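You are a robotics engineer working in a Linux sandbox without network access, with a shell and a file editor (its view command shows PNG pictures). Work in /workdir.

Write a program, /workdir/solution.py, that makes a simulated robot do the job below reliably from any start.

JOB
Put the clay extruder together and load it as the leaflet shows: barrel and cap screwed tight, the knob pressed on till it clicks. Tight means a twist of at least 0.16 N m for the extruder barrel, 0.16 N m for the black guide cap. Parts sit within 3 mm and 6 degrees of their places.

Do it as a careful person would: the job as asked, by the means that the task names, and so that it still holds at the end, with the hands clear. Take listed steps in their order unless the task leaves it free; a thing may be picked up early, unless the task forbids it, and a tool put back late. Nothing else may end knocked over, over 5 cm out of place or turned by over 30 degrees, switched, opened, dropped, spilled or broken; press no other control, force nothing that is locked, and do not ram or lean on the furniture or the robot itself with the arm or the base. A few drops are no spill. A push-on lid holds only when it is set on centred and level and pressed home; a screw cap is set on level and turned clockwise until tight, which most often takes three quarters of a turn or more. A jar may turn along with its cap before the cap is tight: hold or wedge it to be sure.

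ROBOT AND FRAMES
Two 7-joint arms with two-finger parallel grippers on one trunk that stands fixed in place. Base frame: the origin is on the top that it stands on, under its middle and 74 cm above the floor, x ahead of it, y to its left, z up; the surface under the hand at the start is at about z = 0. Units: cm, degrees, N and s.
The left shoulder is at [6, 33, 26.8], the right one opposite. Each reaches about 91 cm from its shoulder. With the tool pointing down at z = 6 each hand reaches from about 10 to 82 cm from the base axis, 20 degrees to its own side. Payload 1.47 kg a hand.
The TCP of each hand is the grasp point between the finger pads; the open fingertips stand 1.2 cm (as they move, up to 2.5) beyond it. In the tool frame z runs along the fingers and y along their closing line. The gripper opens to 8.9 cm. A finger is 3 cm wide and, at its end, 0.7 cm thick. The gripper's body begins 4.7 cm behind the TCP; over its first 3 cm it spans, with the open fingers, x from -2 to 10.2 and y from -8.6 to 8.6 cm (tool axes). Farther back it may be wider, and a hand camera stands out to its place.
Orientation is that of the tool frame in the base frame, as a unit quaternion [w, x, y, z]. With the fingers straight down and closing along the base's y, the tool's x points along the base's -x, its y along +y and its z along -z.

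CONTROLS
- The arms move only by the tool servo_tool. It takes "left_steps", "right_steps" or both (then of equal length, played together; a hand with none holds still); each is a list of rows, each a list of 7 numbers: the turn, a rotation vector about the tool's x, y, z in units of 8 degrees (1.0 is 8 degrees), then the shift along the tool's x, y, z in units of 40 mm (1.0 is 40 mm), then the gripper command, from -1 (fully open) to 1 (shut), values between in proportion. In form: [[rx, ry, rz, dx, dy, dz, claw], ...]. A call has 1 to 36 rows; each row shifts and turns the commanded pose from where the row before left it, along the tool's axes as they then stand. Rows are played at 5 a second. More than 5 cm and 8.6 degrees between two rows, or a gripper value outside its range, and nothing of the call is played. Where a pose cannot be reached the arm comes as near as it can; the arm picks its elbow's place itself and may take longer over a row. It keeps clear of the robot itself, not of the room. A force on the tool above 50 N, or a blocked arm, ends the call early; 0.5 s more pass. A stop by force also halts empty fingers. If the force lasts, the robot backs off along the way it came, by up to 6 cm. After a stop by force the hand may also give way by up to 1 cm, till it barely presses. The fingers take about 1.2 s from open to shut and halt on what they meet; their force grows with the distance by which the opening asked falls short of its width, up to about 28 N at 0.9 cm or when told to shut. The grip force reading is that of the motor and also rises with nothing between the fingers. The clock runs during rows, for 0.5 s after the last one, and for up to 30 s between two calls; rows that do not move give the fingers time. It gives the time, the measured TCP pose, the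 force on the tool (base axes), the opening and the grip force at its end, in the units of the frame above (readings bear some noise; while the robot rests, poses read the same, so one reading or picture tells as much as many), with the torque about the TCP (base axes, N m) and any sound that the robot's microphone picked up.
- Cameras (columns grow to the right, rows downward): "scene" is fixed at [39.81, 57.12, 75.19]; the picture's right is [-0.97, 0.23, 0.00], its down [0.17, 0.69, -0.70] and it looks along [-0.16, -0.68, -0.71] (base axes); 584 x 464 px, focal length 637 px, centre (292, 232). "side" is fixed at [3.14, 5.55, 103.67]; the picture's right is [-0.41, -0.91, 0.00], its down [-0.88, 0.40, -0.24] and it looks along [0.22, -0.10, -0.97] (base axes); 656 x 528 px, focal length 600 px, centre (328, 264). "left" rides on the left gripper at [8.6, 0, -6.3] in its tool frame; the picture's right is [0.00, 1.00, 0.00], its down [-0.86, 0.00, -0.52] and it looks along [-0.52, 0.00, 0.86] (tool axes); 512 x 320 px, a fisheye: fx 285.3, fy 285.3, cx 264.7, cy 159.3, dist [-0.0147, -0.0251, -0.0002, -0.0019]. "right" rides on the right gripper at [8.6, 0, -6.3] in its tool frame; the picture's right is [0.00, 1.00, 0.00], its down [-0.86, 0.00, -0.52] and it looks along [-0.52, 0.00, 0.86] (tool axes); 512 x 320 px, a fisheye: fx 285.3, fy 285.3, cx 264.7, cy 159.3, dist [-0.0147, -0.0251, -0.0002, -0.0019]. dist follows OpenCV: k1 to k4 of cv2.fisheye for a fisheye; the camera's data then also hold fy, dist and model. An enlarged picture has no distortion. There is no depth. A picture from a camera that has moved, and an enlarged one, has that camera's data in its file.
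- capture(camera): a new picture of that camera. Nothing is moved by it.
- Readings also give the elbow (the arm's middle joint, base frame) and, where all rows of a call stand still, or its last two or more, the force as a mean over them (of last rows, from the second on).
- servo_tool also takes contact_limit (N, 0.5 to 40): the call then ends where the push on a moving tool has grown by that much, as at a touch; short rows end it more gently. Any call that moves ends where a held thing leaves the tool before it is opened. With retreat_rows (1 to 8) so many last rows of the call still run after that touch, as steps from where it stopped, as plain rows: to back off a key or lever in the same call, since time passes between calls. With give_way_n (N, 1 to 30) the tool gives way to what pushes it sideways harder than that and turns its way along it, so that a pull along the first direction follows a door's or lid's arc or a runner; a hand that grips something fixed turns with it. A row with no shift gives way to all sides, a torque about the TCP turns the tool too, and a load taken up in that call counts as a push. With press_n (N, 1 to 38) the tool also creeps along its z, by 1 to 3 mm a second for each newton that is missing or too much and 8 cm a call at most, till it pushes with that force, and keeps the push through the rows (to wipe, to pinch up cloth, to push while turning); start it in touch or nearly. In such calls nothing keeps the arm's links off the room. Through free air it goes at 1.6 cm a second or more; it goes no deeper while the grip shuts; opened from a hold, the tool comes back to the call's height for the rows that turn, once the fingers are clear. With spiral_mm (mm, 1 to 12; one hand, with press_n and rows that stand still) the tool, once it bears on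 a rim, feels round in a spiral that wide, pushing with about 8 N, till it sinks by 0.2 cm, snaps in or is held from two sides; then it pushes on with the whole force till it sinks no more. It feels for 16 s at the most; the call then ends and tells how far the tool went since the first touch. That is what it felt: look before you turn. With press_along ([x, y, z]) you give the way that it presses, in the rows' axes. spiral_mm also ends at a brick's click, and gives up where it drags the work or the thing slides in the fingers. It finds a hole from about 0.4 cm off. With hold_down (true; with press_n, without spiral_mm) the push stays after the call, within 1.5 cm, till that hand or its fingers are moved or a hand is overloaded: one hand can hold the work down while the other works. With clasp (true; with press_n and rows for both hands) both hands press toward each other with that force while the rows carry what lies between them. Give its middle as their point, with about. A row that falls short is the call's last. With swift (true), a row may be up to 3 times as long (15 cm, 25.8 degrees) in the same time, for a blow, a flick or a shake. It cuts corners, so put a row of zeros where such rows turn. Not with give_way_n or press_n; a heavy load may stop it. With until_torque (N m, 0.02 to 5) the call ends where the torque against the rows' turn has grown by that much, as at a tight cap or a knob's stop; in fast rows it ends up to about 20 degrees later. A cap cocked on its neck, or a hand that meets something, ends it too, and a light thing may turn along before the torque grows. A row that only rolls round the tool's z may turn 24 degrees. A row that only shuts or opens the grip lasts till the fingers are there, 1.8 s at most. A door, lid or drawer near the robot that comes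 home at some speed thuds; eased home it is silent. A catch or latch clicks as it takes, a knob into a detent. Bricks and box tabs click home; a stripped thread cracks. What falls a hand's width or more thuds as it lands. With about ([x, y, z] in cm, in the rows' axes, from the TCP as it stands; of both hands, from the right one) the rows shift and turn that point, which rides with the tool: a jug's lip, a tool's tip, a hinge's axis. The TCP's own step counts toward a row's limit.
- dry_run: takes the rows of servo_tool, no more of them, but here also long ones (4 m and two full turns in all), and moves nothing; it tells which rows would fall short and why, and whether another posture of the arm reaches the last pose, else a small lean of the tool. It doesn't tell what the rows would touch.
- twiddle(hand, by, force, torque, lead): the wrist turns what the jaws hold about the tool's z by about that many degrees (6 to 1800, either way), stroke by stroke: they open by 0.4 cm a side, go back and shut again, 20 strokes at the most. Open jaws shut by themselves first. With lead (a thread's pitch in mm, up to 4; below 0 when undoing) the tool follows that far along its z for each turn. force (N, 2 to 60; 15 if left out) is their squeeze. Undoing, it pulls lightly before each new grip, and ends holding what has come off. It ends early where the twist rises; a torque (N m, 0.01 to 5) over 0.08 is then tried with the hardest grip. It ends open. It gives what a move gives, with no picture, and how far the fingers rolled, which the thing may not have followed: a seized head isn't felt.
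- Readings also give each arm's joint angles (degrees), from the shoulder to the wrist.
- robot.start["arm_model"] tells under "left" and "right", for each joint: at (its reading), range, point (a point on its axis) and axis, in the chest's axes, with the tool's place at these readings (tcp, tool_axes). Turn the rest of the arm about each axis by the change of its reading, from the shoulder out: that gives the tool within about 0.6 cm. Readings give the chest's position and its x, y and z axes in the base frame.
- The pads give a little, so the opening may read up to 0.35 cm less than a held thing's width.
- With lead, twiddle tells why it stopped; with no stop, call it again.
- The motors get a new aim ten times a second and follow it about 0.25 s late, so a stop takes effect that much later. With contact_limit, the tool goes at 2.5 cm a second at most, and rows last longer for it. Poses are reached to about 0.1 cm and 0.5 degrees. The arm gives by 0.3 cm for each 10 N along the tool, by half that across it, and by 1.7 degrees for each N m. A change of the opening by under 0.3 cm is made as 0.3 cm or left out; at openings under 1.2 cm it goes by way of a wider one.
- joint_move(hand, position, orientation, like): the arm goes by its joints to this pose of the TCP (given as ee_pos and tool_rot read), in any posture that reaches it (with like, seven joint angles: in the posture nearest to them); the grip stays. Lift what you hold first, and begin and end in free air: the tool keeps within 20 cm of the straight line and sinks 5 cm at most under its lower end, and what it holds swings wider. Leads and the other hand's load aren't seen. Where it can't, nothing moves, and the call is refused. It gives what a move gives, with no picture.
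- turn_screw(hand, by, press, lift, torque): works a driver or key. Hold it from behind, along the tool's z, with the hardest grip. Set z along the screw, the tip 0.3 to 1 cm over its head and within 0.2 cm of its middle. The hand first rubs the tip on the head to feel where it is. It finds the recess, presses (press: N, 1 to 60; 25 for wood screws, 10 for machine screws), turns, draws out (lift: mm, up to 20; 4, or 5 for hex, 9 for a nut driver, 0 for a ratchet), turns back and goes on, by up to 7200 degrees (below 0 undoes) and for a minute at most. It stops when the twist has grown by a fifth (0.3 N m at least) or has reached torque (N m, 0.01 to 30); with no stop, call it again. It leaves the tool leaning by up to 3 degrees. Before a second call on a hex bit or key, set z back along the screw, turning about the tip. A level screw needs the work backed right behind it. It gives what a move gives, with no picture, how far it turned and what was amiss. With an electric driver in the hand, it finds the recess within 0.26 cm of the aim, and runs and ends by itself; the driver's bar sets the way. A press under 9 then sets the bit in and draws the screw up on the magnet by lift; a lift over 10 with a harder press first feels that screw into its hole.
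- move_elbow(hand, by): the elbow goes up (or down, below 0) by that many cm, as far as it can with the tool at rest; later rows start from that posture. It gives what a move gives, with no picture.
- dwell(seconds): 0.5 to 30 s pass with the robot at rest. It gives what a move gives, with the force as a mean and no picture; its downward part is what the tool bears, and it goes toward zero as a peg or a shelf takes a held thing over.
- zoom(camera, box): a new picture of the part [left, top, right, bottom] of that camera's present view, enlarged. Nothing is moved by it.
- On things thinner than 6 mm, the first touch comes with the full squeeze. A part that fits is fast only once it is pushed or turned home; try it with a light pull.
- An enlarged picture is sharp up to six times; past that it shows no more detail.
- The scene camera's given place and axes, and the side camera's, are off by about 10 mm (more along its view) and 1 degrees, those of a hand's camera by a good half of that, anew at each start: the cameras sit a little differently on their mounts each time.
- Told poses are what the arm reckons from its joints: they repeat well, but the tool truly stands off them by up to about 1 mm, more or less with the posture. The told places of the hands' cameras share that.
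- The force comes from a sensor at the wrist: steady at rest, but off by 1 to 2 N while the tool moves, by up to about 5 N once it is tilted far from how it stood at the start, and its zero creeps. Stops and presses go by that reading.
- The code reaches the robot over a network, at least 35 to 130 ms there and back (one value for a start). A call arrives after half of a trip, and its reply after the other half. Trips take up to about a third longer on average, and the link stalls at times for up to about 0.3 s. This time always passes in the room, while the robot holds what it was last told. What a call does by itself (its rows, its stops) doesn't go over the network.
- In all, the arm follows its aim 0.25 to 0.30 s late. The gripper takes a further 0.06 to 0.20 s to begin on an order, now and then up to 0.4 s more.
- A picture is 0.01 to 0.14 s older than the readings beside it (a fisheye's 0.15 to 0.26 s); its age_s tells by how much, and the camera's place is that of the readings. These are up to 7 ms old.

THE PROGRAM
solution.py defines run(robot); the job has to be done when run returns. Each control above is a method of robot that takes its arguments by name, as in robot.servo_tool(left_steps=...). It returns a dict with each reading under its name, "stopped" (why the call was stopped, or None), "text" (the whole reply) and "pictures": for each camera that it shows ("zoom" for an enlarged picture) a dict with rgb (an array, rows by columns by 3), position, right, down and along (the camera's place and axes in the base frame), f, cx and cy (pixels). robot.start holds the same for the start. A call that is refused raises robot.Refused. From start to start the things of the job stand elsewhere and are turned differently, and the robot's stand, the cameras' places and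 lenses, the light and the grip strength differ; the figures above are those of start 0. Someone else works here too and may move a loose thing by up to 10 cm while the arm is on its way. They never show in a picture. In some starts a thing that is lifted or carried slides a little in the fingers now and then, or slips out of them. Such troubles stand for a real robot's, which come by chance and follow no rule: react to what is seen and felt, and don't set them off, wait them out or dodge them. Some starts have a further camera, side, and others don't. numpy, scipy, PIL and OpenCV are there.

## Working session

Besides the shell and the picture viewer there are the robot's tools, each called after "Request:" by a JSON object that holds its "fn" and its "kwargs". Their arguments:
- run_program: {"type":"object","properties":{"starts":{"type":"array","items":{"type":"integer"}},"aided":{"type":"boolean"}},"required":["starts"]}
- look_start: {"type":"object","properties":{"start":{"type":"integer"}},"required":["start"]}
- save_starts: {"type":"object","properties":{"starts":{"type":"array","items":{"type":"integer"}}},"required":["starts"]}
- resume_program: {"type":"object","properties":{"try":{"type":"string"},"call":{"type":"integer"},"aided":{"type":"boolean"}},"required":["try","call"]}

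Start 0 reads:
time: 0.0
left_ee_pos: [50.49, 1.08, 26.41]
left_tool_rot: [0.0, 0.0, 1.0, 0.0]
left_ft_force: [0.0, 0.0, 0.0]
left_wrist_torque: [0.0, 0.0, 0.0]
left_opening: 8.88
left_grasp_force: 0.0
left_joint angles: [16.7, 14.9, 21.9, 93.4, -5.8, 72.8, -140.4]
left_elbow: [17.22, 27.6, 53.9]
right_ee_pos: [45.7, -46.35, 30.58]
right_tool_rot: [0.0, 0.0, 1.0, -0.001]
right_ft_force: [0.0, 0.0, 0.0]
right_wrist_torque: [0.0, 0.0, 0.0]
right_opening: 8.88
right_grasp_force: 0.0
right_joint angles: [-69.2, -17.2, 44.2, 116.3, 12.2, 76.4, 150.9]
right_elbow: [7.59, -27.01, 55.9]
chest position: [-0.0, -0.0, 26.79]
chest axes: [[1.0, 0.0004, 0.0], [-0.0004, 1.0, 0.0], [0.0, 0.0, 1.0]]
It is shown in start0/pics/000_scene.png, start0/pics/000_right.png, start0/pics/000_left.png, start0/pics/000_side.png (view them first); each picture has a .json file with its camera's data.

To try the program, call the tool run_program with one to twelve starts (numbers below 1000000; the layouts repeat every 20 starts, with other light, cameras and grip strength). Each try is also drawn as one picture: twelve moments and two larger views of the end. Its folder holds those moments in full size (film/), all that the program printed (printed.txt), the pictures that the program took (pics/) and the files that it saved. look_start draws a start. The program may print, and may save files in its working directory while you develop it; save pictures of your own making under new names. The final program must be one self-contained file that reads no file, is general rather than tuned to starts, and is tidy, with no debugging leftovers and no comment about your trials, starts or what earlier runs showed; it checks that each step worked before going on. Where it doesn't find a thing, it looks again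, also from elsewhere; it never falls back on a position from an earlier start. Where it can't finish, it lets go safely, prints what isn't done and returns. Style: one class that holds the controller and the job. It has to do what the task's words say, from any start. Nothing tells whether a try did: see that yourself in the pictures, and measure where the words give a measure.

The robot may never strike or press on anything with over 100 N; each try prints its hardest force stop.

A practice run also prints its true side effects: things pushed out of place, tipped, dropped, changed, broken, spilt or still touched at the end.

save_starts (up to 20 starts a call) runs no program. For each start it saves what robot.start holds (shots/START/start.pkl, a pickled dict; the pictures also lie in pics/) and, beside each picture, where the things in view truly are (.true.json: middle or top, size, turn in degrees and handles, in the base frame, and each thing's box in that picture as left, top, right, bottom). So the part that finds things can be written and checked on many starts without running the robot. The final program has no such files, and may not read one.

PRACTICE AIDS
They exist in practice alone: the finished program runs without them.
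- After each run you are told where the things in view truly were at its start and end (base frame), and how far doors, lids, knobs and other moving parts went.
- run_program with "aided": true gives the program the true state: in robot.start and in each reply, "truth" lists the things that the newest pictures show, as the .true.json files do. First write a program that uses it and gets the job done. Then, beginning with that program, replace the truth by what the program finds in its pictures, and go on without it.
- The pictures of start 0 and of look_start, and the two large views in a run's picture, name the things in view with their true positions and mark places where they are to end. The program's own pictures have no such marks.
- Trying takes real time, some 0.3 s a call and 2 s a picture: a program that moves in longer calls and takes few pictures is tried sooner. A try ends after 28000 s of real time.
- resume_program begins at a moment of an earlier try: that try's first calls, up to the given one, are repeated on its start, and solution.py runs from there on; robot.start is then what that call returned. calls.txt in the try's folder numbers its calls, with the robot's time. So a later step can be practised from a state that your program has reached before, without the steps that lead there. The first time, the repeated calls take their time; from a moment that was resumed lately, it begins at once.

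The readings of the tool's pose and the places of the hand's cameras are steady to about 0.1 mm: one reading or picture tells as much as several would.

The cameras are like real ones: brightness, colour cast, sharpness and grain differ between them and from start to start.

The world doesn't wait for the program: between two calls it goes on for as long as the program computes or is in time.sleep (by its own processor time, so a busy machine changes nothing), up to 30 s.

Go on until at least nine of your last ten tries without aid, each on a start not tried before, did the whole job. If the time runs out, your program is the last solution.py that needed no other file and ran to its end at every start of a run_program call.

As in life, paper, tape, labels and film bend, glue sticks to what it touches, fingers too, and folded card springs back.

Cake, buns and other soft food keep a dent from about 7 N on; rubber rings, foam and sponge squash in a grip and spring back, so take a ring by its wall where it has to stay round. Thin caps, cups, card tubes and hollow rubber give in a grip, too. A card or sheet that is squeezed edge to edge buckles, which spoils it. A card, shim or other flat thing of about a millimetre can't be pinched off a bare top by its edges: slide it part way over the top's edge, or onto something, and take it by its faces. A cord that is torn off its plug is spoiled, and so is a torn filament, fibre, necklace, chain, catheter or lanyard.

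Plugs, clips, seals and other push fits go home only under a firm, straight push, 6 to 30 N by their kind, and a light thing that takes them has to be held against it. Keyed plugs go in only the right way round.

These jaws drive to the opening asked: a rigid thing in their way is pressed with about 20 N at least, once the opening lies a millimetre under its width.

```bash
cd /workdir; ls -laR . | head -50; cat start0/pics/*.json; nproc; free -g; python3 -c "import cv2, scipy, numpy; print(cv2.__version__, scipy.__version__, numpy.__version__)"
```

```text
.:
total 16
drwxr-xr-x  4 agent agent 4096 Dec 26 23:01 .
drwxr-xr-x 22 root  root  4096 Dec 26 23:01 ..
drwxr-xr-x  2 agent agent 4096 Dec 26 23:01 pics
drwxr-xr-x  3 agent agent 4096 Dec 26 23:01 start0

./pics:
total 8
drwxr-xr-x 2 agent agent 4096 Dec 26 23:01 .
drwxr-xr-x 4 agent agent 4096 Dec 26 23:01 ..

./start0:
total 12
drwxr-xr-x 3 agent agent 4096 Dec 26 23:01 .
drwxr-xr-x 4 agent agent 4096 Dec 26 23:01 ..
drwxr-xr-x 2 agent agent 4096 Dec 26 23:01 pics

./start0/pics:
total 1340
drwxr-xr-x 2 agent agent   4096 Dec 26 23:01 .
drwxr-xr-x 3 agent agent   4096 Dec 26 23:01 ..
-rw-r--r-- 1 agent agent    271 Jan  1  1970 000_left.json
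-rw-r--r-- 1 agent agent 242994 Jan  1  1970 000_left.png
-rw-r--r-- 1 agent agent    272 Jan  1  1970 000_right.json
-rw-r--r-- 1 agent agent 212124 Jan  1  1970 000_right.png
-rw-r--r-- 1 agent agent    195 Jan  1  1970 000_scene.json
-rw-r--r-- 1 agent agent 365340 Jan  1  1970 000_scene.png
-rw-r--r-- 1 agent agent    195 Jan  1  1970 000_side.json
-rw-r--r-- 1 agent agent 517160 Jan  1  1970 000_side.png
{"position": [41.9, 1.04, 32.77], "right": [-0.0002, 1.0, -0.0017], "down": [0.8557, 0.0011, 0.5175], "along": [0.5175, -0.0014, -0.8557], "f": 285.3, "cx": 264.7, "cy": 159.3, "fy": 285.3, "dist": [-0.0147, -0.0251, -0.0002, -0.0019], "model": "fisheye", "age_s": 0.169}{"position": [37.19, -46.31, 36.76], "right": [0.001, 1.0, -0.0025], "down": [0.8556, 0.0005, 0.5177], "along": [0.5177, -0.0027, -0.8556], "f": 285.3, "cx": 264.7, "cy": 159.3, "fy": 285.3, "dist": [-0.0147, -0.0251, -0.0002, -0.0019], "model": "fisheye", "age_s": 0.185}{"position": [39.81, 57.12, 75.19], "right": [-0.9722, 0.2341, 0.0], "down": [0.1671, 0.6941, -0.7002], "along": [-0.1639, -0.6808, -0.7139], "f": 637.4, "cx": 292.0, "cy": 232.0, "age_s": 0.063}{"position": [3.14, 5.55, 103.67], "right": [-0.4149, -0.9099, 0.0], "down": [-0.8827, 0.4025, -0.2425], "along": [0.2206, -0.1006, -0.9702], "f": 600.4, "cx": 328.0, "cy": 264.0, "age_s": 0.091}2
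               total        used        free      shared  buff/cache   available
Mem:               3           0           3           0           0           3
Swap:              0           0           0
4.12.0 1.16.1 2.3.5
```

View /workdir/start0/pics/000_scene.png

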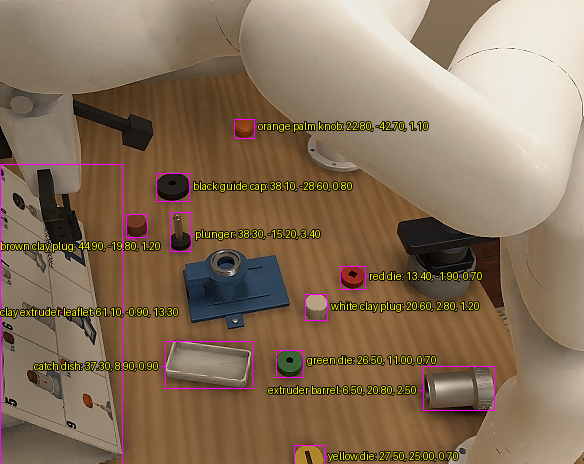

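View /workdir/start0/pics/000_side.png

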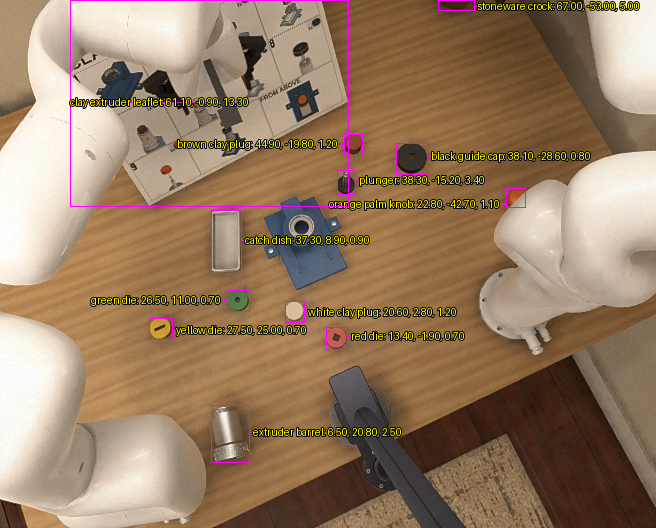

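View /workdir/start0/pics/000_left.png

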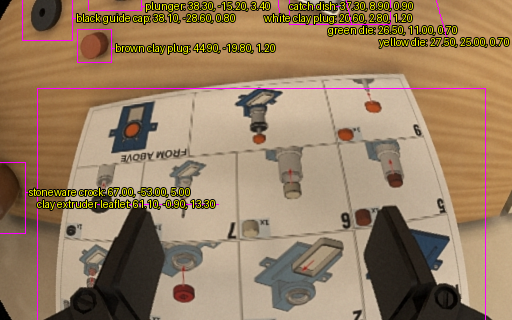

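View /workdir/start0/pics/000_right.png

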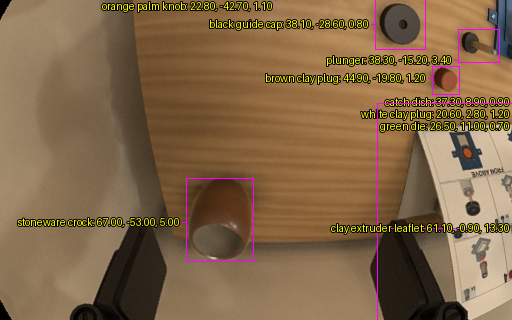

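Request:
{"fn": "save_starts", "kwargs": {"starts": [0,1,2,3,4,5,6,7,8,9,10,11,12,13,14,15,16,17,18,19]}}

```text
shots/0: start.pkl, pics/000_scene.true.json, pics/000_right.true.json, pics/000_left.true.json, pics/000_side.true.json
shots/1: start.pkl, pics/000_scene.true.json, pics/000_right.true.json, pics/000_left.true.json, pics/000_side.true.json
shots/2: start.pkl, pics/000_scene.true.json, pics/000_right.true.json, pics/000_left.true.json, pics/000_side.true.json
shots/3: start.pkl, pics/000_scene.true.json, pics/000_right.true.json, pics/000_left.true.json, pics/000_side.true.json
shots/4: start.pkl, pics/000_scene.true.json, pics/000_right.true.json, pics/000_left.true.json, pics/000_side.true.json
shots/5: start.pkl, pics/000_scene.true.json, pics/000_right.true.json, pics/000_left.true.json, pics/000_side.true.json
shots/6: start.pkl, pics/000_scene.true.json, pics/000_right.true.json, pics/000_left.true.json, pics/000_side.true.json
shots/7: start.pkl, pics/000_scene.true.json, pics/000_right.true.json, pics/000_left.true.json, pics/000_side.true.json
shots/8: start.pkl, pics/000_scene.true.json, pics/000_right.true.json, pics/000_left.true.json, pics/000_side.true.json
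shots/9: start.pkl, pics/000_scene.true.json, pics/000_right.true.json, pics/000_left.true.json, pics/000_side.true.json
shots/10: start.pkl, pics/000_scene.true.json, pics/000_right.true.json, pics/000_left.true.json, pics/000_side.true.json
shots/11: start.pkl, pics/000_scene.true.json, pics/000_right.true.json, pics/000_left.true.json, pics/000_side.true.json
shots/12: start.pkl, pics/000_scene.true.json, pics/000_right.true.json, pics/000_left.true.json, pics/000_side.true.json
shots/13: start.pkl, pics/000_scene.true.json, pics/000_right.true.json, pics/000_left.true.json, pics/000_side.true.json
shots/14: start.pkl, pics/000_scene.true.json, pics/000_right.true.json, pics/000_left.true.json, pics/000_side.true.json
shots/15: start.pkl, pics/000_scene.true.json, pics/000_right.true.json, pics/000_left.true.json, pics/000_side.true.json
shots/16: start.pkl, pics/000_scene.true.json, pics/000_right.true.json, pics/000_left.true.json, pics/000_side.true.json
shots/17: start.pkl, pics/000_scene.true.json, pics/000_right.true.json, pics/000_left.true.json, pics/000_side.true.json
shots/18: start.pkl, pics/000_scene.true.json, pics/000_right.true.json, pics/000_left.true.json, pics/000_side.true.json
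shots/19: start.pkl, pics/000_scene.true.json, pics/000_right.true.json, pics/000_left.true.json, pics/000_side.true.json
```

```bash
cd /workdir; ls shots/0 shots/0/pics; cat shots/0/pics/000_side.true.json; echo; python3 -c "
import pickle
s=pickle.load(open('shots/0/start.pkl','rb'))
for k,v in s.items():
    if k=='pictures':
        for c,p in v.items(): print(c,{a:(b.shape if a=='rgb' else b) for a,b in p.items()})
    else: print(k,repr(v))
"
```

```text
shots/0:
pics
start.pkl

shots/0/pics:
000_left.json
000_left.png
000_left.true.json
000_right.json
000_right.png
000_right.true.json
000_scene.json
000_scene.png
000_scene.true.json
000_side.json
000_side.png
000_side.true.json
{"time_s": 0.0, "things": [{"name": "catch dish", "centre": [37.3, 8.9, 0.9], "size": [5.0, 11.0, 1.8], "yaw": -112.0, "tilt": 0, "foot_top_z": [0.0, 1.8], "box": [211, 210, 241, 273]}, {"name": "red die", "centre": [13.4, -1.9, 0.7], "size": [3.6, 3.6, 1.4], "yaw": 41.0, "tilt": 0, "foot_top_z": [0.0, 1.4], "box": [326, 327, 347, 349]}, {"name": "brown clay plug", "centre": [44.9, -19.8, 1.2], "size": [3.2, 3.2, 2.4], "yaw": -171.0, "tilt": 0, "foot_top_z": [0.0, 2.4], "box": [344, 134, 362, 155]}, {"name": "white clay plug", "centre": [20.6, 2.8, 1.2], "size": [3.2, 3.2, 2.4], "yaw": -40.0, "tilt": 0, "foot_top_z": [0.0, 2.4], "box": [285, 301, 304, 322]}, {"name": "plunger", "centre": [38.3, -15.2, 3.4], "size": [3.3, 3.3, 6.8], "yaw": 167.0, "tilt": 0, "foot_top_z": [0.0, 6.8], "box": [337, 170, 355, 194]}, {"name": "extruder barrel", "centre": [6.5, 20.8, 2.5], "size": [5.4, 5.4, 8.0], "yaw": -11.0, "tilt": 95, "foot_top_z": [-0.5, 5.6], "box": [211, 405, 249, 462]}, {"name": "black guide cap", "centre": [38.1, -28.6, 0.8], "size": [5.6, 5.6, 1.6], "yaw": 108.0, "tilt": 0, "foot_top_z":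 [0.0, 1.6], "box": [396, 143, 427, 174]}, {"name": "orange palm knob", "centre": [22.8, -42.7, 1.1], "size": [3.8, 3.8, 2.2], "yaw": 57.0, "tilt": 0, "foot_top_z": [0.0, 2.2], "box": [506, 188, 525, 207]}, {"name": "clay extruder leaflet", "centre": [61.1, -0.9, 13.3], "size": [42.0, 19.3, 26.5], "yaw": -84.0, "tilt": 0, "foot_top_z": [0.0, 26.5], "box": [70, 0, 348, 206]}, {"name": "stoneware crock", "centre": [67.0, -53.0, 5.0], "size": [9.6, 9.6, 10.0], "yaw": -90.0, "tilt": 0, "foot_top_z": [0.0, 10.0], "box": [438, 0, 474, 10]}, {"name": "green die", "centre": [26.5, 11.0, 0.7], "size": [3.6, 3.6, 1.4], "yaw": -90.0, "tilt": 0, "foot_top_z": [0.0, 1.4], "box": [227, 290, 249, 311]}, {"name": "yellow die", "centre": [27.5, 25.0, 0.7], "size": [3.6, 3.6, 1.4], "yaw": -90.0, "tilt": 0, "foot_top_z": [0.0, 1.4], "box": [149, 318, 172, 339]}]}
stopped None
text 'time: 0.0\nleft_ee_pos: [50.49, 1.08, 26.41]\nleft_tool_rot: [0.0, 0.0, 1.0, 0.0]\nleft_ft_force: [0.0, 0.0, 0.0]\nleft_wrist_torque: [0.0, 0.0, 0.0]\nleft_opening: 8.88\nleft_grasp_force: 0.0\nleft_joint angles: [16.7, 14.9, 21.9, 93.4, -5.8, 72.8, -140.4]\nleft_elbow: [17.22, 27.6, 53.9]\nright_ee_pos: [45.7, -46.35, 30.58]\nright_tool_rot: [0.0, 0.0, 1.0, -0.001]\nright_ft_force: [0.0, 0.0, 0.0]\nright_wrist_torque: [0.0, 0.0, 0.0]\nright_opening: 8.88\nright_grasp_force: 0.0\nright_joint angles: [-69.2, -17.2, 44.2, 116.3, 12.2, 76.4, 150.9]\nright_elbow: [7.59, -27.01, 55.9]\nchest position: [-0.0, -0.0, 26.79]\nchest axes: [[1.0, 0.0004, 0.0], [-0.0004, 1.0, 0.0], [0.0, 0.0, 1.0]]'
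time 0.0
left_ee_pos [50.49, 1.08, 26.41]
left_tool_rot [0.0, 0.0, 1.0, 0.0]
left_ft_force [0.0, 0.0, 0.0]
left_wrist_torque [0.0, 0.0, 0.0]
left_opening 8.88
left_grasp_force 0.0
left_joint angles [16.7, 14.9, 21.9, 93.4, -5.8, 72.8, -140.4]
left_elbow [17.22, 27.6, 53.9]
right_ee_pos [45.7, -46.35, 30.58]
right_tool_rot [0.0, 0.0, 1.0, -0.001]
right_ft_force [0.0, 0.0, 0.0]
right_wrist_torque [0.0, 0.0, 0.0]
right_opening 8.88
right_grasp_force 0.0
right_joint angles [-69.2, -17.2, 44.2, 116.3, 12.2, 76.4, 150.9]
right_elbow [7.59, -27.01, 55.9]
chest position [-0.0, -0.0, 26.79]
chest axes [[1.0, 0.0004, 0.0], [-0.0004, 1.0, 0.0], [0.0, 0.0, 1.0]]
scene {'position': array([39.81, 57.12, 75.19]), 'right': array([-0.9722,  0.2341,  0.    ]), 'down': array([ 0.1671,  0.6941, -0.7002]), 'along': array([-0.1639, -0.6808, -0.7139]), 'f': 637.4, 'cx': 292.0, 'cy': 232.0, 'age_s': 0.063, 'rgb': (464, 584, 3)}
right {'position': array([ 37.19, -46.31,  36.76]), 'right': array([ 0.001 ,  1.    , -0.0025]), 'down': array([8.556e-01, 5.000e-04, 5.177e-01]), 'along': array([ 0.5177, -0.0027, -0.8556]), 'f': 285.3, 'cx': 264.7, 'cy': 159.3, 'fy': 285.3, 'dist': array([-0.0147, -0.0251, -0.0002, -0.0019]), 'model': 'fisheye', 'age_s': 0.185, 'rgb': (320, 512, 3)}
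left {'position': array([41.9 ,  1.04, 32.77]), 'right': array([-2.0e-04,  1.0e+00, -1.7e-03]), 'down': array([0.8557, 0.0011, 0.5175]), 'along': array([ 0.5175, -0.0014, -0.8557]), 'f': 285.3, 'cx': 264.7, 'cy': 159.3, 'fy': 285.3, 'dist': array([-0.0147, -0.0251, -0.0002, -0.0019]), 'model': 'fisheye', 'age_s': 0.169, 'rgb': (320, 512, 3)}
side {'position': array([  3.14,   5.55, 103.67]), 'right': array([-0.4149, -0.9099,  0.    ]), 'down': array([-0.8827,  0.4025, -0.2425]), 'along': array([ 0.2206, -0.1006, -0.9702]), 'f': 600.4, 'cx': 328.0, 'cy': 264.0, 'age_s': 0.091, 'rgb': (528, 656, 3)}
arm_model {'left': {'at': [16.67, 14.91, 21.88, 93.43, -5.75, 72.78, -140.4], 'range': [[-175.0, 175.0], [-116.0, 118.0], [-175.0, 175.0], [-3.0, 181.0], [-175.0, 175.0], [-95.0, 178.0], [-175.0, 175.0]], 'point': [[6.0, 33.0, 0.0], [6.0, 33.0, 0.0], [13.22, 30.84, 28.32], [17.17, 27.61, 27.06], [44.63, 5.91, 24.29], [44.63, 5.91, 24.29], [50.49, 1.06, 14.59]], 'axis': [[0.0, 0.0, -1.0], [0.2869, 0.958, 0.0], [-0.2464, 0.0738, -0.9663], [0.6112, 0.7857, -0.0959], [-0.7361, 0.6087, 0.2961], [0.6373, 0.7706, -0.0001], [0.0001, 0.0001, 1.0]], 'slides': [False, False, False, False, False, False, False], 'tcp': [50.49, 1.06, -0.39], 'tool_axes': [[-1.0, -0.0002, 0.0001], [-0.0002, 1.0, -0.0001], [-0.0001, -0.0001, -1.0]]}, 'right': {'at': [-69.2, -17.2, 44.23, 116.34, 12.2, 76.45, 150.87], 'range': [[-175.0, 175.0], [-116.0, 118.0], [-175.0, 175.0], [-3.0, 181.0], [-175.0, 175.0], [-95.0, 178.0], [-175.0, 175.0]], 'point': [[6.0, -33.0, 0.0], [6.0, -33.0, 0.0], [2.92, -24.9, 27.99], [7.62, -26.96, 29.11], [39.04, -42.63, 28.46], [39.04, -42.63, 28.46], [45.68, -46.34, 18.76]], 'axis': [[0.0, 0.0, 1.0], [0.9348, 0.3551, 0.0], [-0.105, 0.2764, 0.9553], [0.4332, 0.8774, -0.2062], [0.8488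, -0.4741, -0.2339], [0.4875, 0.8731, -0.0008], [0.0, -0.0009, -1.0]], 'slides': [False, False, False, False, False, False, False], 'tcp': [45.68, -46.36, 3.78], 'tool_axes': [[-1.0, 0.0008, 0.0], [0.0008, 1.0, -0.0009], [0.0, -0.0009, -1.0]]}}
```

```bash
cd /workdir; mkdir -p tmp; cat > tmp/list.py <<'E'
import json,pickle,glob,numpy as np
for i in range(20):
    s=pickle.load(open(f'shots/{i}/start.pkl','rb'))
    th={}
    for f in glob.glob(f'shots/{i}/pics/*.true.json'):
        for t in json.load(open(f))['things']: th[t['name']]=t
    print('---',i,list(s['pictures']),s['left_ee_pos'],s['right_ee_pos'],s['chest position'],s['chest axes'][0], s['pictures']['scene']['position'],s['pictures']['side']['position'], s['arm_model']['left']['point'][0], s['arm_model']['right']['point'][0])
    for n in sorted(th):
        t=th[n]; print('   ',n,t['centre'],t['size'],t['yaw'],t['tilt'],{k:v for k,v in t.items() if k not in('name','centre','size','yaw','tilt','box','foot_top_z')})
E
python3 tmp/list.py
```

```text
--- 0 ['scene', 'right', 'left', 'side'] [50.49, 1.08, 26.41] [45.7, -46.35, 30.58] [-0.0, -0.0, 26.79] [1.0, 0.0004, 0.0] [39.81 57.12 75.19] [  3.14   5.55 103.67] [6.0, 33.0, 0.0] [6.0, -33.0, 0.0]
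    black guide cap [38.1, -28.6, 0.8] [5.6, 5.6, 1.6] 108.0 0 {}
    brown clay plug [44.9, -19.8, 1.2] [3.2, 3.2, 2.4] -171.0 0 {}
    catch dish [37.3, 8.9, 0.9] [5.0, 11.0, 1.8] -112.0 0 {}
    clay extruder leaflet [61.1, -0.9, 13.3] [42.0, 19.3, 26.5] -84.0 0 {}
    extruder barrel [6.5, 20.8, 2.5] [5.4, 5.4, 8.0] -11.0 95 {}
    green die [26.5, 11.0, 0.7] [3.6, 3.6, 1.4] -90.0 0 {}
    orange palm knob [22.8, -42.7, 1.1] [3.8, 3.8, 2.2] 57.0 0 {}
    plunger [38.3, -15.2, 3.4] [3.3, 3.3, 6.8] 167.0 0 {}
    red die [13.4, -1.9, 0.7] [3.6, 3.6, 1.4] 41.0 0 {}
    stoneware crock [67.0, -53.0, 5.0] [9.6, 9.6, 10.0] -90.0 0 {}
    white clay plug [20.6, 2.8, 1.2] [3.2, 3.2, 2.4] -40.0 0 {}
    yellow die [27.5, 25.0, 0.7] [3.6, 3.6, 1.4] -90.0 0 {}
--- 1 ['scene', 'right', 'left', 'side'] [37.88, 9.81, 33.52] [33.39, -20.51, 37.18] [-0.02, -0.02, 26.8] [1.0, 0.0004, 0.0] [52.01 89.71 92.66] [13.41 78.82 46.66] [6.0, 33.0, 0.0] [6.0, -33.0, 0.0]
    black guide cap [41.3, -31.8, 0.8] [5.6, 5.6, 1.6] 56.0 0 {}
    brown clay plug [15.6, 4.3, 1.2] [3.2, 3.2, 2.4] -47.0 0 {}
    catch dish [44.2, 23.4, 0.9] [5.0, 11.0, 1.8] -174.0 0 {}
    clay extruder leaflet [63.2, -13.5, 13.3] [42.0, 19.3, 26.5] -94.0 0 {}
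    extruder barrel [43.2, 2.9, 2.5] [5.4, 5.4, 8.0] -91.0 95 {}
    green die [26.5, 6.0, 0.7] [3.6, 3.6, 1.4] -90.0 0 {}
    orange palm knob [42.0, -16.8, 1.1] [3.8, 3.8, 2.2] -157.0 0 {}
    plunger [26.7, -19.3, 3.4] [3.3, 3.3, 6.8] 105.0 0 {}
    red die [27.3, 0.3, 0.7] [3.6, 3.6, 1.4] 161.0 0 {}
    white clay plug [23.2, -29.0, 1.2] [3.2, 3.2, 2.4] -95.0 0 {}
    yellow die [27.5, 20.0, 0.7] [3.6, 3.6, 1.4] -90.0 0 {}
--- 2 ['scene', 'right', 'left', 'side'] [46.29, -2.0, 31.53] [39.47, -44.02, 27.21] [0.0, 0.01, 26.78] [1.0, 0.0, 0.0] [ 38.03  85.07 107.87] [ -6.9   -3.21 103.96] [6.0, 33.0, 0.0] [6.0, -33.0, 0.0]
    black guide cap [34.8, -21.5, 0.8] [5.6, 5.6, 1.6] -156.0 0 {}
    brown clay plug [32.4, -38.7, 1.2] [3.2, 3.2, 2.4] 87.0 0 {}
    catch dish [44.5, 31.7, 0.9] [5.0, 11.0, 1.8] -19.0 0 {}
    clay extruder leaflet [59.2, -1.1, 13.3] [42.0, 19.3, 26.5] -90.0 0 {}
    extruder barrel [42.4, 16.8, 2.5] [5.4, 5.4, 8.0] 5.0 95 {}
    green die [26.5, 6.0, 0.7] [3.6, 3.6, 1.4] -90.0 0 {}
    orange palm knob [17.0, -14.5, 1.1] [3.8, 3.8, 2.2] 102.0 0 {}
    plunger [26.9, -41.7, 3.4] [3.3, 3.3, 6.8] 102.0 0 {}
    red die [33.3, 5.3, 0.7] [3.6, 3.6, 1.4] -33.0 0 {}
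    stoneware crock [67.0, -58.0, 5.0] [9.6, 9.6, 10.0] -90.0 0 {}
    white clay plug [43.1, -9.2, 1.2] [3.2, 3.2, 2.4] -100.0 0 {}
    yellow die [27.5, 20.0, 0.7] [3.6, 3.6, 1.4] -90.0 0 {}
--- 3 ['scene', 'right', 'left', 'side'] [49.63, 41.06, 29.09] [38.48, -7.31, 29.11] [-0.02, 0.01, 26.79] [1.0, 0.0004, 0.0] [-13.24 -30.16  89.24] [-18.1   29.67 133.66] [6.0, 33.0, 0.0] [6.0, -33.0, 0.0]
    black guide cap [12.6, 6.9, 0.8] [5.6, 5.6, 1.6] -111.0 0 {}
    brown clay plug [44.4, 12.9, 1.2] [3.2, 3.2, 2.4] -22.0 0 {}
    catch dish [14.2, 20.1, 0.9] [5.0, 11.0, 1.8] 22.0 0 {}
    clay extruder leaflet [63.6, 7.0, 13.3] [42.0, 19.3, 26.5] -89.0 0 {}
    extruder barrel [41.0, 31.2, 2.5] [5.4, 5.4, 8.0] 0.0 95 {}
    green die [26.5, 21.0, 0.7] [3.6, 3.6, 1.4] -90.0 0 {}
    orange palm knob [42.1, -18.9, 1.1] [3.8, 3.8, 2.2] -132.0 0 {}
    plunger [17.3, -10.9, 3.4] [3.3, 3.3, 6.8] 125.0 0 {}
    red die [40.3, -4.5, 0.7] [3.6, 3.6, 1.4] 89.0 0 {}
    white clay plug [21.6, -2.2, 1.2] [3.2, 3.2, 2.4] 90.0 0 {}
    yellow die [27.5, 35.0, 0.7] [3.6, 3.6, 1.4] -90.0 0 {}
--- 4 ['scene', 'right', 'left', 'side'] [40.72, 22.05, 30.9] [44.24, -13.65, 26.71] [0.01, 0.01, 26.78] [1.0, 0.0004, 0.0] [15.65 66.08 73.36] [-20.27 107.88  49.47] [6.0, 33.0, 0.0] [6.0, -33.0, 0.0]
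    black guide cap [22.9, -23.6, 0.8] [5.6, 5.6, 1.6] 52.0 0 {}
    brown clay plug [44.2, 2.0, 1.2] [3.2, 3.2, 2.4] -145.0 0 {}
    catch dish [48.3, 29.0, 0.9] [5.0, 11.0, 1.8] 101.0 0 {}
    clay extruder leaflet [58.1, -6.7, 13.3] [42.0, 19.3, 26.5] -90.0 0 {}
    extruder barrel [34.8, 16.4, 2.5] [5.4, 5.4, 8.0] -118.0 95 {}
    green die [26.5, 16.0, 0.7] [3.6, 3.6, 1.4] -90.0 0 {}
    orange palm knob [44.4, -17.8, 1.1] [3.8, 3.8, 2.2] 94.0 0 {}
    plunger [43.3, -5.4, 3.4] [3.3, 3.3, 6.8] 16.0 0 {}
    red die [16.1, 10.4, 0.7] [3.6, 3.6, 1.4] -37.0 0 {}
    white clay plug [43.4, -24.3, 1.2] [3.2, 3.2, 2.4] -82.0 0 {}
    yellow die [27.5, 30.0, 0.7] [3.6, 3.6, 1.4] -90.0 0 {}
--- 5 ['scene', 'right', 'left', 'side'] [39.99, 23.23, 31.77] [38.23, -8.56, 29.14] [-0.01, 0.01, 26.81] [1.0, 0.0004, 0.0] [41.02 80.58 69.95] [ -1.51  18.86 106.7 ] [6.0, 33.0, 0.0] [6.0, -33.0, 0.0]
    black guide cap [30.2, -5.9, 0.8] [5.6, 5.6, 1.6] 67.0 0 {}
    brown clay plug [15.6, -26.4, 1.2] [3.2, 3.2, 2.4] -179.0 0 {}
    catch dish [36.2, 27.9, 0.9] [5.0, 11.0, 1.8] 153.0 0 {}
    clay extruder leaflet [57.6, 13.6, 13.3] [42.0, 19.3, 26.5] -88.0 0 {}
    extruder barrel [36.1, 41.8, 2.5] [5.4, 5.4, 8.0] 92.0 95 {}
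    green die [26.5, 21.0, 0.7] [3.6, 3.6, 1.4] -90.0 0 {}
    orange palm knob [40.6, -2.7, 1.1] [3.8, 3.8, 2.2] -44.0 0 {}
    plunger [33.3, 18.4, 3.4] [3.3, 3.3, 6.8] 88.0 0 {}
    red die [21.0, 11.0, 0.7] [3.6, 3.6, 1.4] 100.0 0 {}
    white clay plug [31.2, -21.2, 1.2] [3.2, 3.2, 2.4] -171.0 0 {}
    yellow die [27.5, 35.0, 0.7] [3.6, 3.6, 1.4] -90.0 0 {}
--- 6 ['scene', 'right', 'left', 'side'] [38.19, 26.17, 31.19] [37.98, -9.59, 37.34] [-0.0, -0.0, 26.81] [1.0, 0.0, 0.0] [-20.09  31.34  91.94] [25.81 92.25 33.3 ] [6.0, 33.0, 0.0] [6.0, -33.0, 0.0]
    black guide cap [31.4, -23.9, 0.8] [5.6, 5.6, 1.6] -149.0 0 {}
    brown clay plug [17.4, 9.1, 1.2] [3.2, 3.2, 2.4] 79.0 0 {}
    catch dish [42.0, 32.0, 0.9] [5.0, 11.0, 1.8] 39.0 0 {}
    clay extruder leaflet [61.8, -8.5, 13.3] [42.0, 19.3, 26.5] -78.0 0 {}
    extruder barrel [18.8, 22.0, 2.5] [5.4, 5.4, 8.0] -7.0 95 {}
    green die [26.5, 16.0, 0.7] [3.6, 3.6, 1.4] -90.0 0 {}
    orange palm knob [17.7, -20.9, 1.1] [3.8, 3.8, 2.2] -60.0 0 {}
    plunger [42.9, 5.3, 3.4] [3.3, 3.3, 6.8] 100.0 0 {}
    red die [21.3, -7.8, 0.7] [3.6, 3.6, 1.4] -44.0 0 {}
    white clay plug [39.8, -18.0, 1.2] [3.2, 3.2, 2.4] 106.0 0 {}
    yellow die [27.5, 30.0, 0.7] [3.6, 3.6, 1.4] -90.0 0 {}
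--- 7 ['scene', 'right', 'left', 'side'] [46.22, -2.48, 26.64] [37.81, -51.25, 28.56] [-0.01, 0.02, 26.81] [1.0, 0.0, 0.0] [ 12.36 -98.58  65.39] [-26.61  47.52  44.06] [6.0, 33.0, 0.0] [6.0, -33.0, 0.0]
    black guide cap [34.4, -48.8, 0.8] [5.6, 5.6, 1.6] -43.0 0 {}
    brown clay plug [42.5, -28.1, 1.2] [3.2, 3.2, 2.4] -96.0 0 {}
    catch dish [26.4, 17.7, 0.9] [5.0, 11.0, 1.8] 144.0 0 {}
    clay extruder leaflet [55.0, 0.0, 13.3] [42.0, 19.3, 26.5] -59.0 0 {}
    extruder barrel [24.6, -2.8, 2.5] [5.4, 5.4, 8.0] 2.0 95 {}
    green die [18.0, -8.8, 0.7] [3.6, 3.6, 1.4] -45.0 0 {}
    orange palm knob [22.2, -41.4, 1.1] [3.8, 3.8, 2.2] 27.0 0 {}
    plunger [47.7, -32.7, 3.4] [3.3, 3.3, 6.8] -169.0 0 {}
    red die [11.2, -5.3, 0.7] [3.6, 3.6, 1.4] 12.0 0 {}
    white clay plug [46.9, -42.7, 1.2] [3.2, 3.2, 2.4] -115.0 0 {}
--- 8 ['scene', 'right', 'left', 'side'] [40.81, 21.83, 32.84] [42.44, -18.58, 31.25] [0.0, -0.0, 26.8] [1.0, 0.0004, 0.0] [26.97 74.09 69.12] [ -7.29  15.07 101.07] [6.0, 33.0, 0.0] [6.0, -33.0, 0.0]
    black guide cap [42.5, 7.7, 0.8] [5.6, 5.6, 1.6] 113.0 0 {}
    brown clay plug [17.6, -4.3, 1.2] [3.2, 3.2, 2.4] 111.0 0 {}
    catch dish [46.0, 30.5, 0.9] [5.0, 11.0, 1.8] -71.0 0 {}
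    clay extruder leaflet [60.3, -11.6, 13.3] [42.0, 19.3, 26.5] -84.0 0 {}
    extruder barrel [39.9, -7.9, 2.5] [5.4, 5.4, 8.0] -30.0 95 {}
    green die [26.5, 16.0, 0.7] [3.6, 3.6, 1.4] -90.0 0 {}
    orange palm knob [28.7, -11.4, 1.1] [3.8, 3.8, 2.2] 28.0 0 {}
    plunger [18.9, -26.6, 3.4] [3.3, 3.3, 6.8] -132.0 0 {}
    red die [17.0, 7.4, 0.7] [3.6, 3.6, 1.4] -114.0 0 {}
    white clay plug [36.3, -29.1, 1.2] [3.2, 3.2, 2.4] 13.0 0 {}
    yellow die [27.5, 30.0, 0.7] [3.6, 3.6, 1.4] -90.0 0 {}
--- 9 ['scene', 'right', 'left', 'side'] [31.92, 3.44, 37.34] [38.83, -30.48, 30.08] [0.02, 0.0, 26.8] [1.0, 0.0004, 0.0] [60.87 44.55 79.88] [-11.24  -6.86 101.82] [6.0, 33.0, 0.0] [6.0, -33.0, 0.0]
    black guide cap [32.0, -32.1, 0.8] [5.6, 5.6, 1.6] 46.0 0 {}
    brown clay plug [11.3, 2.2, 1.2] [3.2, 3.2, 2.4] 177.0 0 {}
    catch dish [22.7, 31.9, 0.9] [5.0, 11.0, 1.8] 56.0 0 {}
    clay extruder leaflet [56.7, -9.3, 13.3] [42.0, 19.3, 26.5] -85.0 0 {}
    extruder barrel [36.3, 9.2, 2.5] [5.4, 5.4, 8.0] 13.0 95 {}
    green die [21.5, 6.0, 0.7] [3.6, 3.6, 1.4] -90.0 0 {}
    orange palm knob [6.0, -15.8, 1.1] [3.8, 3.8, 2.2] -138.0 0 {}
    plunger [35.3, -21.2, 3.4] [3.3, 3.3, 6.8] -58.0 0 {}
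    red die [36.9, -2.7, 0.7] [3.6, 3.6, 1.4] -39.0 0 {}
    stoneware crock [62.0, -58.0, 5.0] [9.6, 9.6, 10.0] -90.0 0 {}
    white clay plug [20.0, -36.9, 1.2] [3.2, 3.2, 2.4] -168.0 0 {}
    yellow die [22.5, 20.0, 0.7] [3.6, 3.6, 1.4] -90.0 0 {}
--- 10 ['scene', 'right', 'left', 'side'] [37.02, 12.76, 37.36] [39.93, -23.38, 27.65] [-0.01, 0.0, 26.79] [1.0, 0.0004, 0.0] [58.92 95.6  79.49] [-63.97 188.59  57.96] [6.0, 33.0, 0.0] [6.0, -33.0, 0.0]
    black guide cap [11.7, -4.2, 0.8] [5.6, 5.6, 1.6] -112.0 0 {}
    brown clay plug [41.0, -12.8, 1.2] [3.2, 3.2, 2.4] -79.0 0 {}
    catch dish [41.3, 14.2, 0.9] [5.0, 11.0, 1.8] 154.0 0 {}
    clay extruder leaflet [60.4, 5.1, 13.3] [42.0, 19.3, 26.5] -83.0 0 {}
    extruder barrel [33.0, 33.2, 2.5] [5.4, 5.4, 8.0] -27.0 95 {}
    green die [26.5, 11.0, 0.7] [3.6, 3.6, 1.4] -90.0 0 {}
    orange palm knob [17.6, -29.3, 1.1] [3.8, 3.8, 2.2] -75.0 0 {}
    plunger [39.2, -20.8, 3.4] [3.3, 3.3, 6.8] 155.0 0 {}
    red die [43.4, -1.2, 0.7] [3.6, 3.6, 1.4] -28.0 0 {}
    white clay plug [25.3, -22.9, 1.2] [3.2, 3.2, 2.4] 80.0 0 {}
    yellow die [27.5, 25.0, 0.7] [3.6, 3.6, 1.4] -90.0 0 {}
--- 11 ['scene', 'right', 'left', 'side'] [33.9, 19.57, 35.02] [45.31, -9.55, 26.5] [0.0, -0.02, 26.82] [1.0, 0.0004, 0.0] [56.5  59.46 80.84] [ -3.84 116.12  62.92] [6.0, 33.0, 0.0] [6.0, -33.0, 0.0]
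    black guide cap [23.2, -11.6, 0.8] [5.6, 5.6, 1.6] 30.0 0 {}
    brown clay plug [49.9, 1.7, 1.2] [3.2, 3.2, 2.4] 107.0 0 {}
    catch dish [41.2, 38.4, 0.9] [5.0, 11.0, 1.8] 35.0 0 {}
    clay extruder leaflet [63.3, 0.8, 13.3] [42.0, 19.3, 26.5] -90.0 0 {}
    extruder barrel [43.3, 18.6, 2.5] [5.4, 5.4, 8.0] 3.0 95 {}
    green die [26.5, 21.0, 0.7] [3.6, 3.6, 1.4] -90.0 0 {}
    orange palm knob [31.5, -29.8, 1.1] [3.8, 3.8, 2.2] -78.0 0 {}
    plunger [23.0, -3.2, 3.4] [3.3, 3.3, 6.8] 16.0 0 {}
    red die [11.4, 25.3, 0.7] [3.6, 3.6, 1.4] 122.0 0 {}
    white clay plug [41.0, -14.5, 1.2] [3.2, 3.2, 2.4] -91.0 0 {}
    yellow die [27.5, 35.0, 0.7] [3.6, 3.6, 1.4] -90.0 0 {}
--- 12 ['scene', 'right', 'left', 'side'] [35.17, 17.21, 37.09] [42.03, -19.4, 27.8] [-0.0, 0.0, 26.79] [1.0, 0.0004, 0.0] [53.51 56.96 72.3 ] [-2.02 -7.35 99.87] [6.0, 33.0, 0.0] [6.0, -33.0, 0.0]
    black guide cap [25.5, -19.2, 0.8] [5.6, 5.6, 1.6] -135.0 0 {}
    brown clay plug [22.2, -26.5, 1.2] [3.2, 3.2, 2.4] 94.0 0 {}
    catch dish [41.0, 28.6, 0.9] [5.0, 11.0, 1.8] -66.0 0 {}
    clay extruder leaflet [58.4, -3.1, 13.3] [42.0, 19.3, 26.5] -99.0 0 {}
    extruder barrel [40.2, 2.2, 2.5] [5.4, 5.4, 8.0] 95.0 95 {}
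    green die [21.5, 11.0, 0.7] [3.6, 3.6, 1.4] -90.0 0 {}
    orange palm knob [27.2, -35.0, 1.1] [3.8, 3.8, 2.2] -36.0 0 {}
    plunger [31.1, 15.1, 3.4] [3.3, 3.3, 6.8] 84.0 0 {}
    red die [13.5, 11.4, 0.7] [3.6, 3.6, 1.4] -39.0 0 {}
    white clay plug [10.3, -0.5, 1.2] [3.2, 3.2, 2.4] 132.0 0 {}
    yellow die [22.5, 25.0, 0.7] [3.6, 3.6, 1.4] -90.0 0 {}
--- 13 ['scene', 'right', 'left', 'side'] [40.64, 40.42, 26.58] [46.0, -5.16, 26.8] [-0.0, 0.01, 26.8] [1.0, 0.0, 0.0] [ 38.86 -44.07  85.01] [-97.19 122.96  42.52] [6.0, 33.0, 0.0] [6.0, -33.0, 0.0]
    black guide cap [27.1, -13.2, 0.8] [5.6, 5.6, 1.6] -40.0 0 {}
    brown clay plug [14.4, -12.4, 1.2] [3.2, 3.2, 2.4] 81.0 0 {}
    catch dish [27.8, 40.8, 0.9] [5.0, 11.0, 1.8] 129.0 0 {}
    clay extruder leaflet [51.2, 2.6, 13.3] [42.0, 19.3, 26.5] -90.0 0 {}
    extruder barrel [31.4, 17.2, 2.5] [5.4, 5.4, 8.0] 102.0 95 {}
    green die [16.5, 21.0, 0.7] [3.6, 3.6, 1.4] -90.0 0 {}
    orange palm knob [18.4, -28.9, 1.1] [3.8, 3.8, 2.2] -67.0 0 {}
    plunger [6.8, 10.6, 3.4] [3.3, 3.3, 6.8] 171.0 0 {}
    red die [29.0, -2.0, 0.7] [3.6, 3.6, 1.4] 86.0 0 {}
    white clay plug [13.0, -21.2, 1.2] [3.2, 3.2, 2.4] -140.0 0 {}
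    yellow die [17.5, 35.0, 0.7] [3.6, 3.6, 1.4] -90.0 0 {}
--- 14 ['scene', 'right', 'left', 'side'] [37.0, 12.73, 30.27] [40.55, -22.29, 31.43] [-0.01, 0.01, 26.81] [1.0, 0.0004, 0.0] [17.13 73.03 70.24] [ 27.56 158.84  57.02] [6.0, 33.0, 0.0] [6.0, -33.0, 0.0]
    black guide cap [30.9, -33.9, 0.8] [5.6, 5.6, 1.6] 114.0 0 {}
    brown clay plug [23.2, 12.5, 1.2] [3.2, 3.2, 2.4] -89.0 0 {}
    catch dish [36.9, 30.7, 0.9] [5.0, 11.0, 1.8] -100.0 0 {}
    clay extruder leaflet [54.5, -6.5, 13.3] [42.0, 19.3, 26.5] -102.0 0 {}
    extruder barrel [20.2, -19.5, 2.5] [5.4, 5.4, 8.0] -60.0 95 {}
    green die [26.5, 6.0, 0.7] [3.6, 3.6, 1.4] -90.0 0 {}
    orange palm knob [44.4, -33.9, 1.1] [3.8, 3.8, 2.2] 55.0 0 {}
    plunger [17.1, -10.9, 3.4] [3.3, 3.3, 6.8] 79.0 0 {}
    red die [17.3, -3.1, 0.7] [3.6, 3.6, 1.4] -68.0 0 {}
    white clay plug [40.9, -41.9, 1.2] [3.2, 3.2, 2.4] 179.0 0 {}
    yellow die [27.5, 20.0, 0.7] [3.6, 3.6, 1.4] -90.0 0 {}
--- 15 ['scene', 'right', 'left', 'side'] [40.04, 35.35, 30.59] [45.94, -5.51, 35.85] [-0.0, -0.0, 26.78] [1.0, 0.0, 0.0] [-13.61 -23.91  83.75] [ -6.51 129.68  53.33] [6.0, 33.0, 0.0] [6.0, -33.0, 0.0]
    black guide cap [22.4, -0.7, 0.8] [5.6, 5.6, 1.6] -114.0 0 {}
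    brown clay plug [38.4, -8.3, 1.2] [3.2, 3.2, 2.4] 73.0 0 {}
    catch dish [47.6, 44.4, 0.9] [5.0, 11.0, 1.8] -65.0 0 {}
    clay extruder leaflet [63.0, 11.8, 13.3] [42.0, 19.3, 26.5] -94.0 0 {}
    extruder barrel [15.9, 22.6, 2.5] [5.4, 5.4, 8.0] 41.0 95 {}
    green die [26.5, 26.0, 0.7] [3.6, 3.6, 1.4] -90.0 0 {}
    orange palm knob [14.6, -3.8, 1.1] [3.8, 3.8, 2.2] -121.0 0 {}
    plunger [38.0, -1.8, 3.4] [3.3, 3.3, 6.8] 174.0 0 {}
    red die [43.5, 22.1, 0.7] [3.6, 3.6, 1.4] 168.0 0 {}
    white clay plug [47.2, -11.0, 1.2] [3.2, 3.2, 2.4] -122.0 0 {}
    yellow die [27.5, 40.0, 0.7] [3.6, 3.6, 1.4] -90.0 0 {}
--- 16 ['scene', 'right', 'left', 'side'] [41.84, 19.86, 30.1] [37.64, -11.12, 30.15] [-0.0, -0.0, 26.81] [1.0, 0.0004, 0.0] [ 63.24 170.78 154.61] [ 6.21 94.45 37.01] [6.0, 33.0, 0.0] [6.0, -33.0, 0.0]
    black guide cap [20.9, -32.0, 0.8] [5.6, 5.6, 1.6] -10.0 0 {}
    brown clay plug [39.9, 20.9, 1.2] [3.2, 3.2, 2.4] 81.0 0 {}
    catch dish [46.4, 40.5, 0.9] [5.0, 11.0, 1.8] 164.0 0 {}
    clay extruder leaflet [58.4, 3.4, 13.3] [42.0, 19.3, 26.5] -96.0 0 {}
    extruder barrel [34.5, 32.2, 2.5] [5.4, 5.4, 8.0] -94.0 95 {}
    green die [26.5, 21.0, 0.7] [3.6, 3.6, 1.4] -90.0 0 {}
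    orange palm knob [21.5, -12.6, 1.1] [3.8, 3.8, 2.2] -131.0 0 {}
    plunger [44.4, -24.9, 3.4] [3.3, 3.3, 6.8] 102.0 0 {}
    red die [10.3, 24.4, 0.7] [3.6, 3.6, 1.4] -19.0 0 {}
    white clay plug [30.1, -11.0, 1.2] [3.2, 3.2, 2.4] -76.0 0 {}
    yellow die [27.5, 35.0, 0.7] [3.6, 3.6, 1.4] -90.0 0 {}
--- 17 ['scene', 'right', 'left', 'side'] [37.52, 11.45, 30.52] [40.64, -22.07, 28.34] [-0.0, 0.01, 26.81] [1.0, 0.0004, 0.0] [-13.17 -38.22  93.57] [ 47.56 120.01  53.39] [6.0, 33.0, 0.0] [6.0, -33.0, 0.0]
    black guide cap [19.6, -32.8, 0.8] [5.6, 5.6, 1.6] 119.0 0 {}
    brown clay plug [38.0, -23.1, 1.2] [3.2, 3.2, 2.4] 36.0 0 {}
    catch dish [38.4, 32.4, 0.9] [5.0, 11.0, 1.8] -19.0 0 {}
    clay extruder leaflet [61.1, -19.1, 13.3] [42.0, 19.3, 26.5] -88.0 0 {}
    extruder barrel [18.9, -6.5, 2.5] [5.4, 5.4, 8.0] 141.0 95 {}
    green die [26.5, 6.0, 0.7] [3.6, 3.6, 1.4] -90.0 0 {}
    orange palm knob [45.7, -32.6, 1.1] [3.8, 3.8, 2.2] -2.0 0 {}
    plunger [41.0, 4.0, 3.4] [3.3, 3.3, 6.8] 95.0 0 {}
    red die [35.7, 17.2, 0.7] [3.6, 3.6, 1.4] -47.0 0 {}
    white clay plug [30.8, -22.2, 1.2] [3.2, 3.2, 2.4] 51.0 0 {}
    yellow die [27.5, 20.0, 0.7] [3.6, 3.6, 1.4] -90.0 0 {}
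--- 18 ['scene', 'right', 'left', 'side'] [37.2, 12.41, 30.48] [42.24, -18.85, 31.09] [0.0, 0.0, 26.81] [1.0, 0.0004, 0.0] [-29.86 -38.64  70.25] [ 56.24 112.01  38.18] [6.0, 33.0, 0.0] [6.0, -33.0, 0.0]
    black guide cap [15.3, -11.0, 0.8] [5.6, 5.6, 1.6] 174.0 0 {}
    brown clay plug [36.2, -7.2, 1.2] [3.2, 3.2, 2.4] -170.0 0 {}
    catch dish [28.2, 29.2, 0.9] [5.0, 11.0, 1.8] 171.0 0 {}
    clay extruder leaflet [51.7, -2.0, 13.3] [42.0, 19.3, 26.5] -95.0 0 {}
    extruder barrel [26.9, -6.1, 2.5] [5.4, 5.4, 8.0] 5.0 95 {}
    green die [16.5, 21.0, 0.7] [3.6, 3.6, 1.4] -90.0 0 {}
    orange palm knob [31.3, -15.1, 1.1] [3.8, 3.8, 2.2] 141.0 0 {}
    plunger [14.8, -23.6, 3.4] [3.3, 3.3, 6.8] -48.0 0 {}
    red die [10.1, 0.8, 0.7] [3.6, 3.6, 1.4] 24.0 0 {}
    stoneware crock [57.0, -43.0, 5.0] [9.6, 9.6, 10.0] -90.0 0 {}
    white clay plug [35.2, 4.5, 1.2] [3.2, 3.2, 2.4] 119.0 0 {}
    yellow die [17.5, 35.0, 0.7] [3.6, 3.6, 1.4] -90.0 0 {}
--- 19 ['scene', 'right', 'left', 'side'] [37.59, 10.95, 30.02] [39.55, -24.1, 30.49] [0.0, 0.0, 26.81] [1.0, 0.0004, 0.0] [41.35 55.66 62.24] [ -5.13 139.18  58.34] [6.0, 33.0, 0.0] [6.0, -33.0, 0.0]
    black guide cap [44.0, 0.5, 0.8] [5.6, 5.6, 1.6] -9.0 0 {}
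    brown clay plug [44.3, -21.4, 1.2] [3.2, 3.2, 2.4] -106.0 0 {}
    catch dish [40.9, 13.7, 0.9] [5.0, 11.0, 1.8] -103.0 0 {}
    clay extruder leaflet [60.2, -10.5, 13.3] [42.0, 19.3, 26.5] -94.0 0 {}
    extruder barrel [9.9, -2.8, 2.5] [5.4, 5.4, 8.0] -105.0 95 {}
    green die [26.5, 11.0, 0.7] [3.6, 3.6, 1.4] -90.0 0 {}
    orange palm knob [24.2, -39.6, 1.1] [3.8, 3.8, 2.2] 172.0 0 {}
    plunger [11.9, -12.5, 3.4] [3.3, 3.3, 6.8] -86.0 0 {}
    red die [29.8, -15.9, 0.7] [3.6, 3.6, 1.4] 87.0 0 {}
    white clay plug [35.7, -27.7, 1.2] [3.2, 3.2, 2.4] 67.0 0 {}
    yellow die [27.5, 25.0, 0.7] [3.6, 3.6, 1.4] -90.0 0 {}
```

```bash
cd /workdir; cat > tmp/mont.py <<'E'
import cv2,numpy as np,sys
for cam in ['scene','side']:
  for part in range(2):
    ims=[]
    for i in range(part*10,part*10+10):
        im=cv2.imread(f'shots/{i}/pics/000_{cam}.png')
        im=cv2.resize(im,(480,384),interpolation=cv2.INTER_AREA)
        cv2.putText(im,str(i),(5,25),0,0.9,(0,0,255),2)
        ims.append(im)
    ims+= [np.zeros_like(ims[0])]*2
    cv2.imwrite(f'tmp/m_{cam}{part}.png',np.vstack([np.hstack(ims[r*4:r*4+4]) for r in range(3)]))
E
python3 tmp/mont.py
```

```text
(no output)
```

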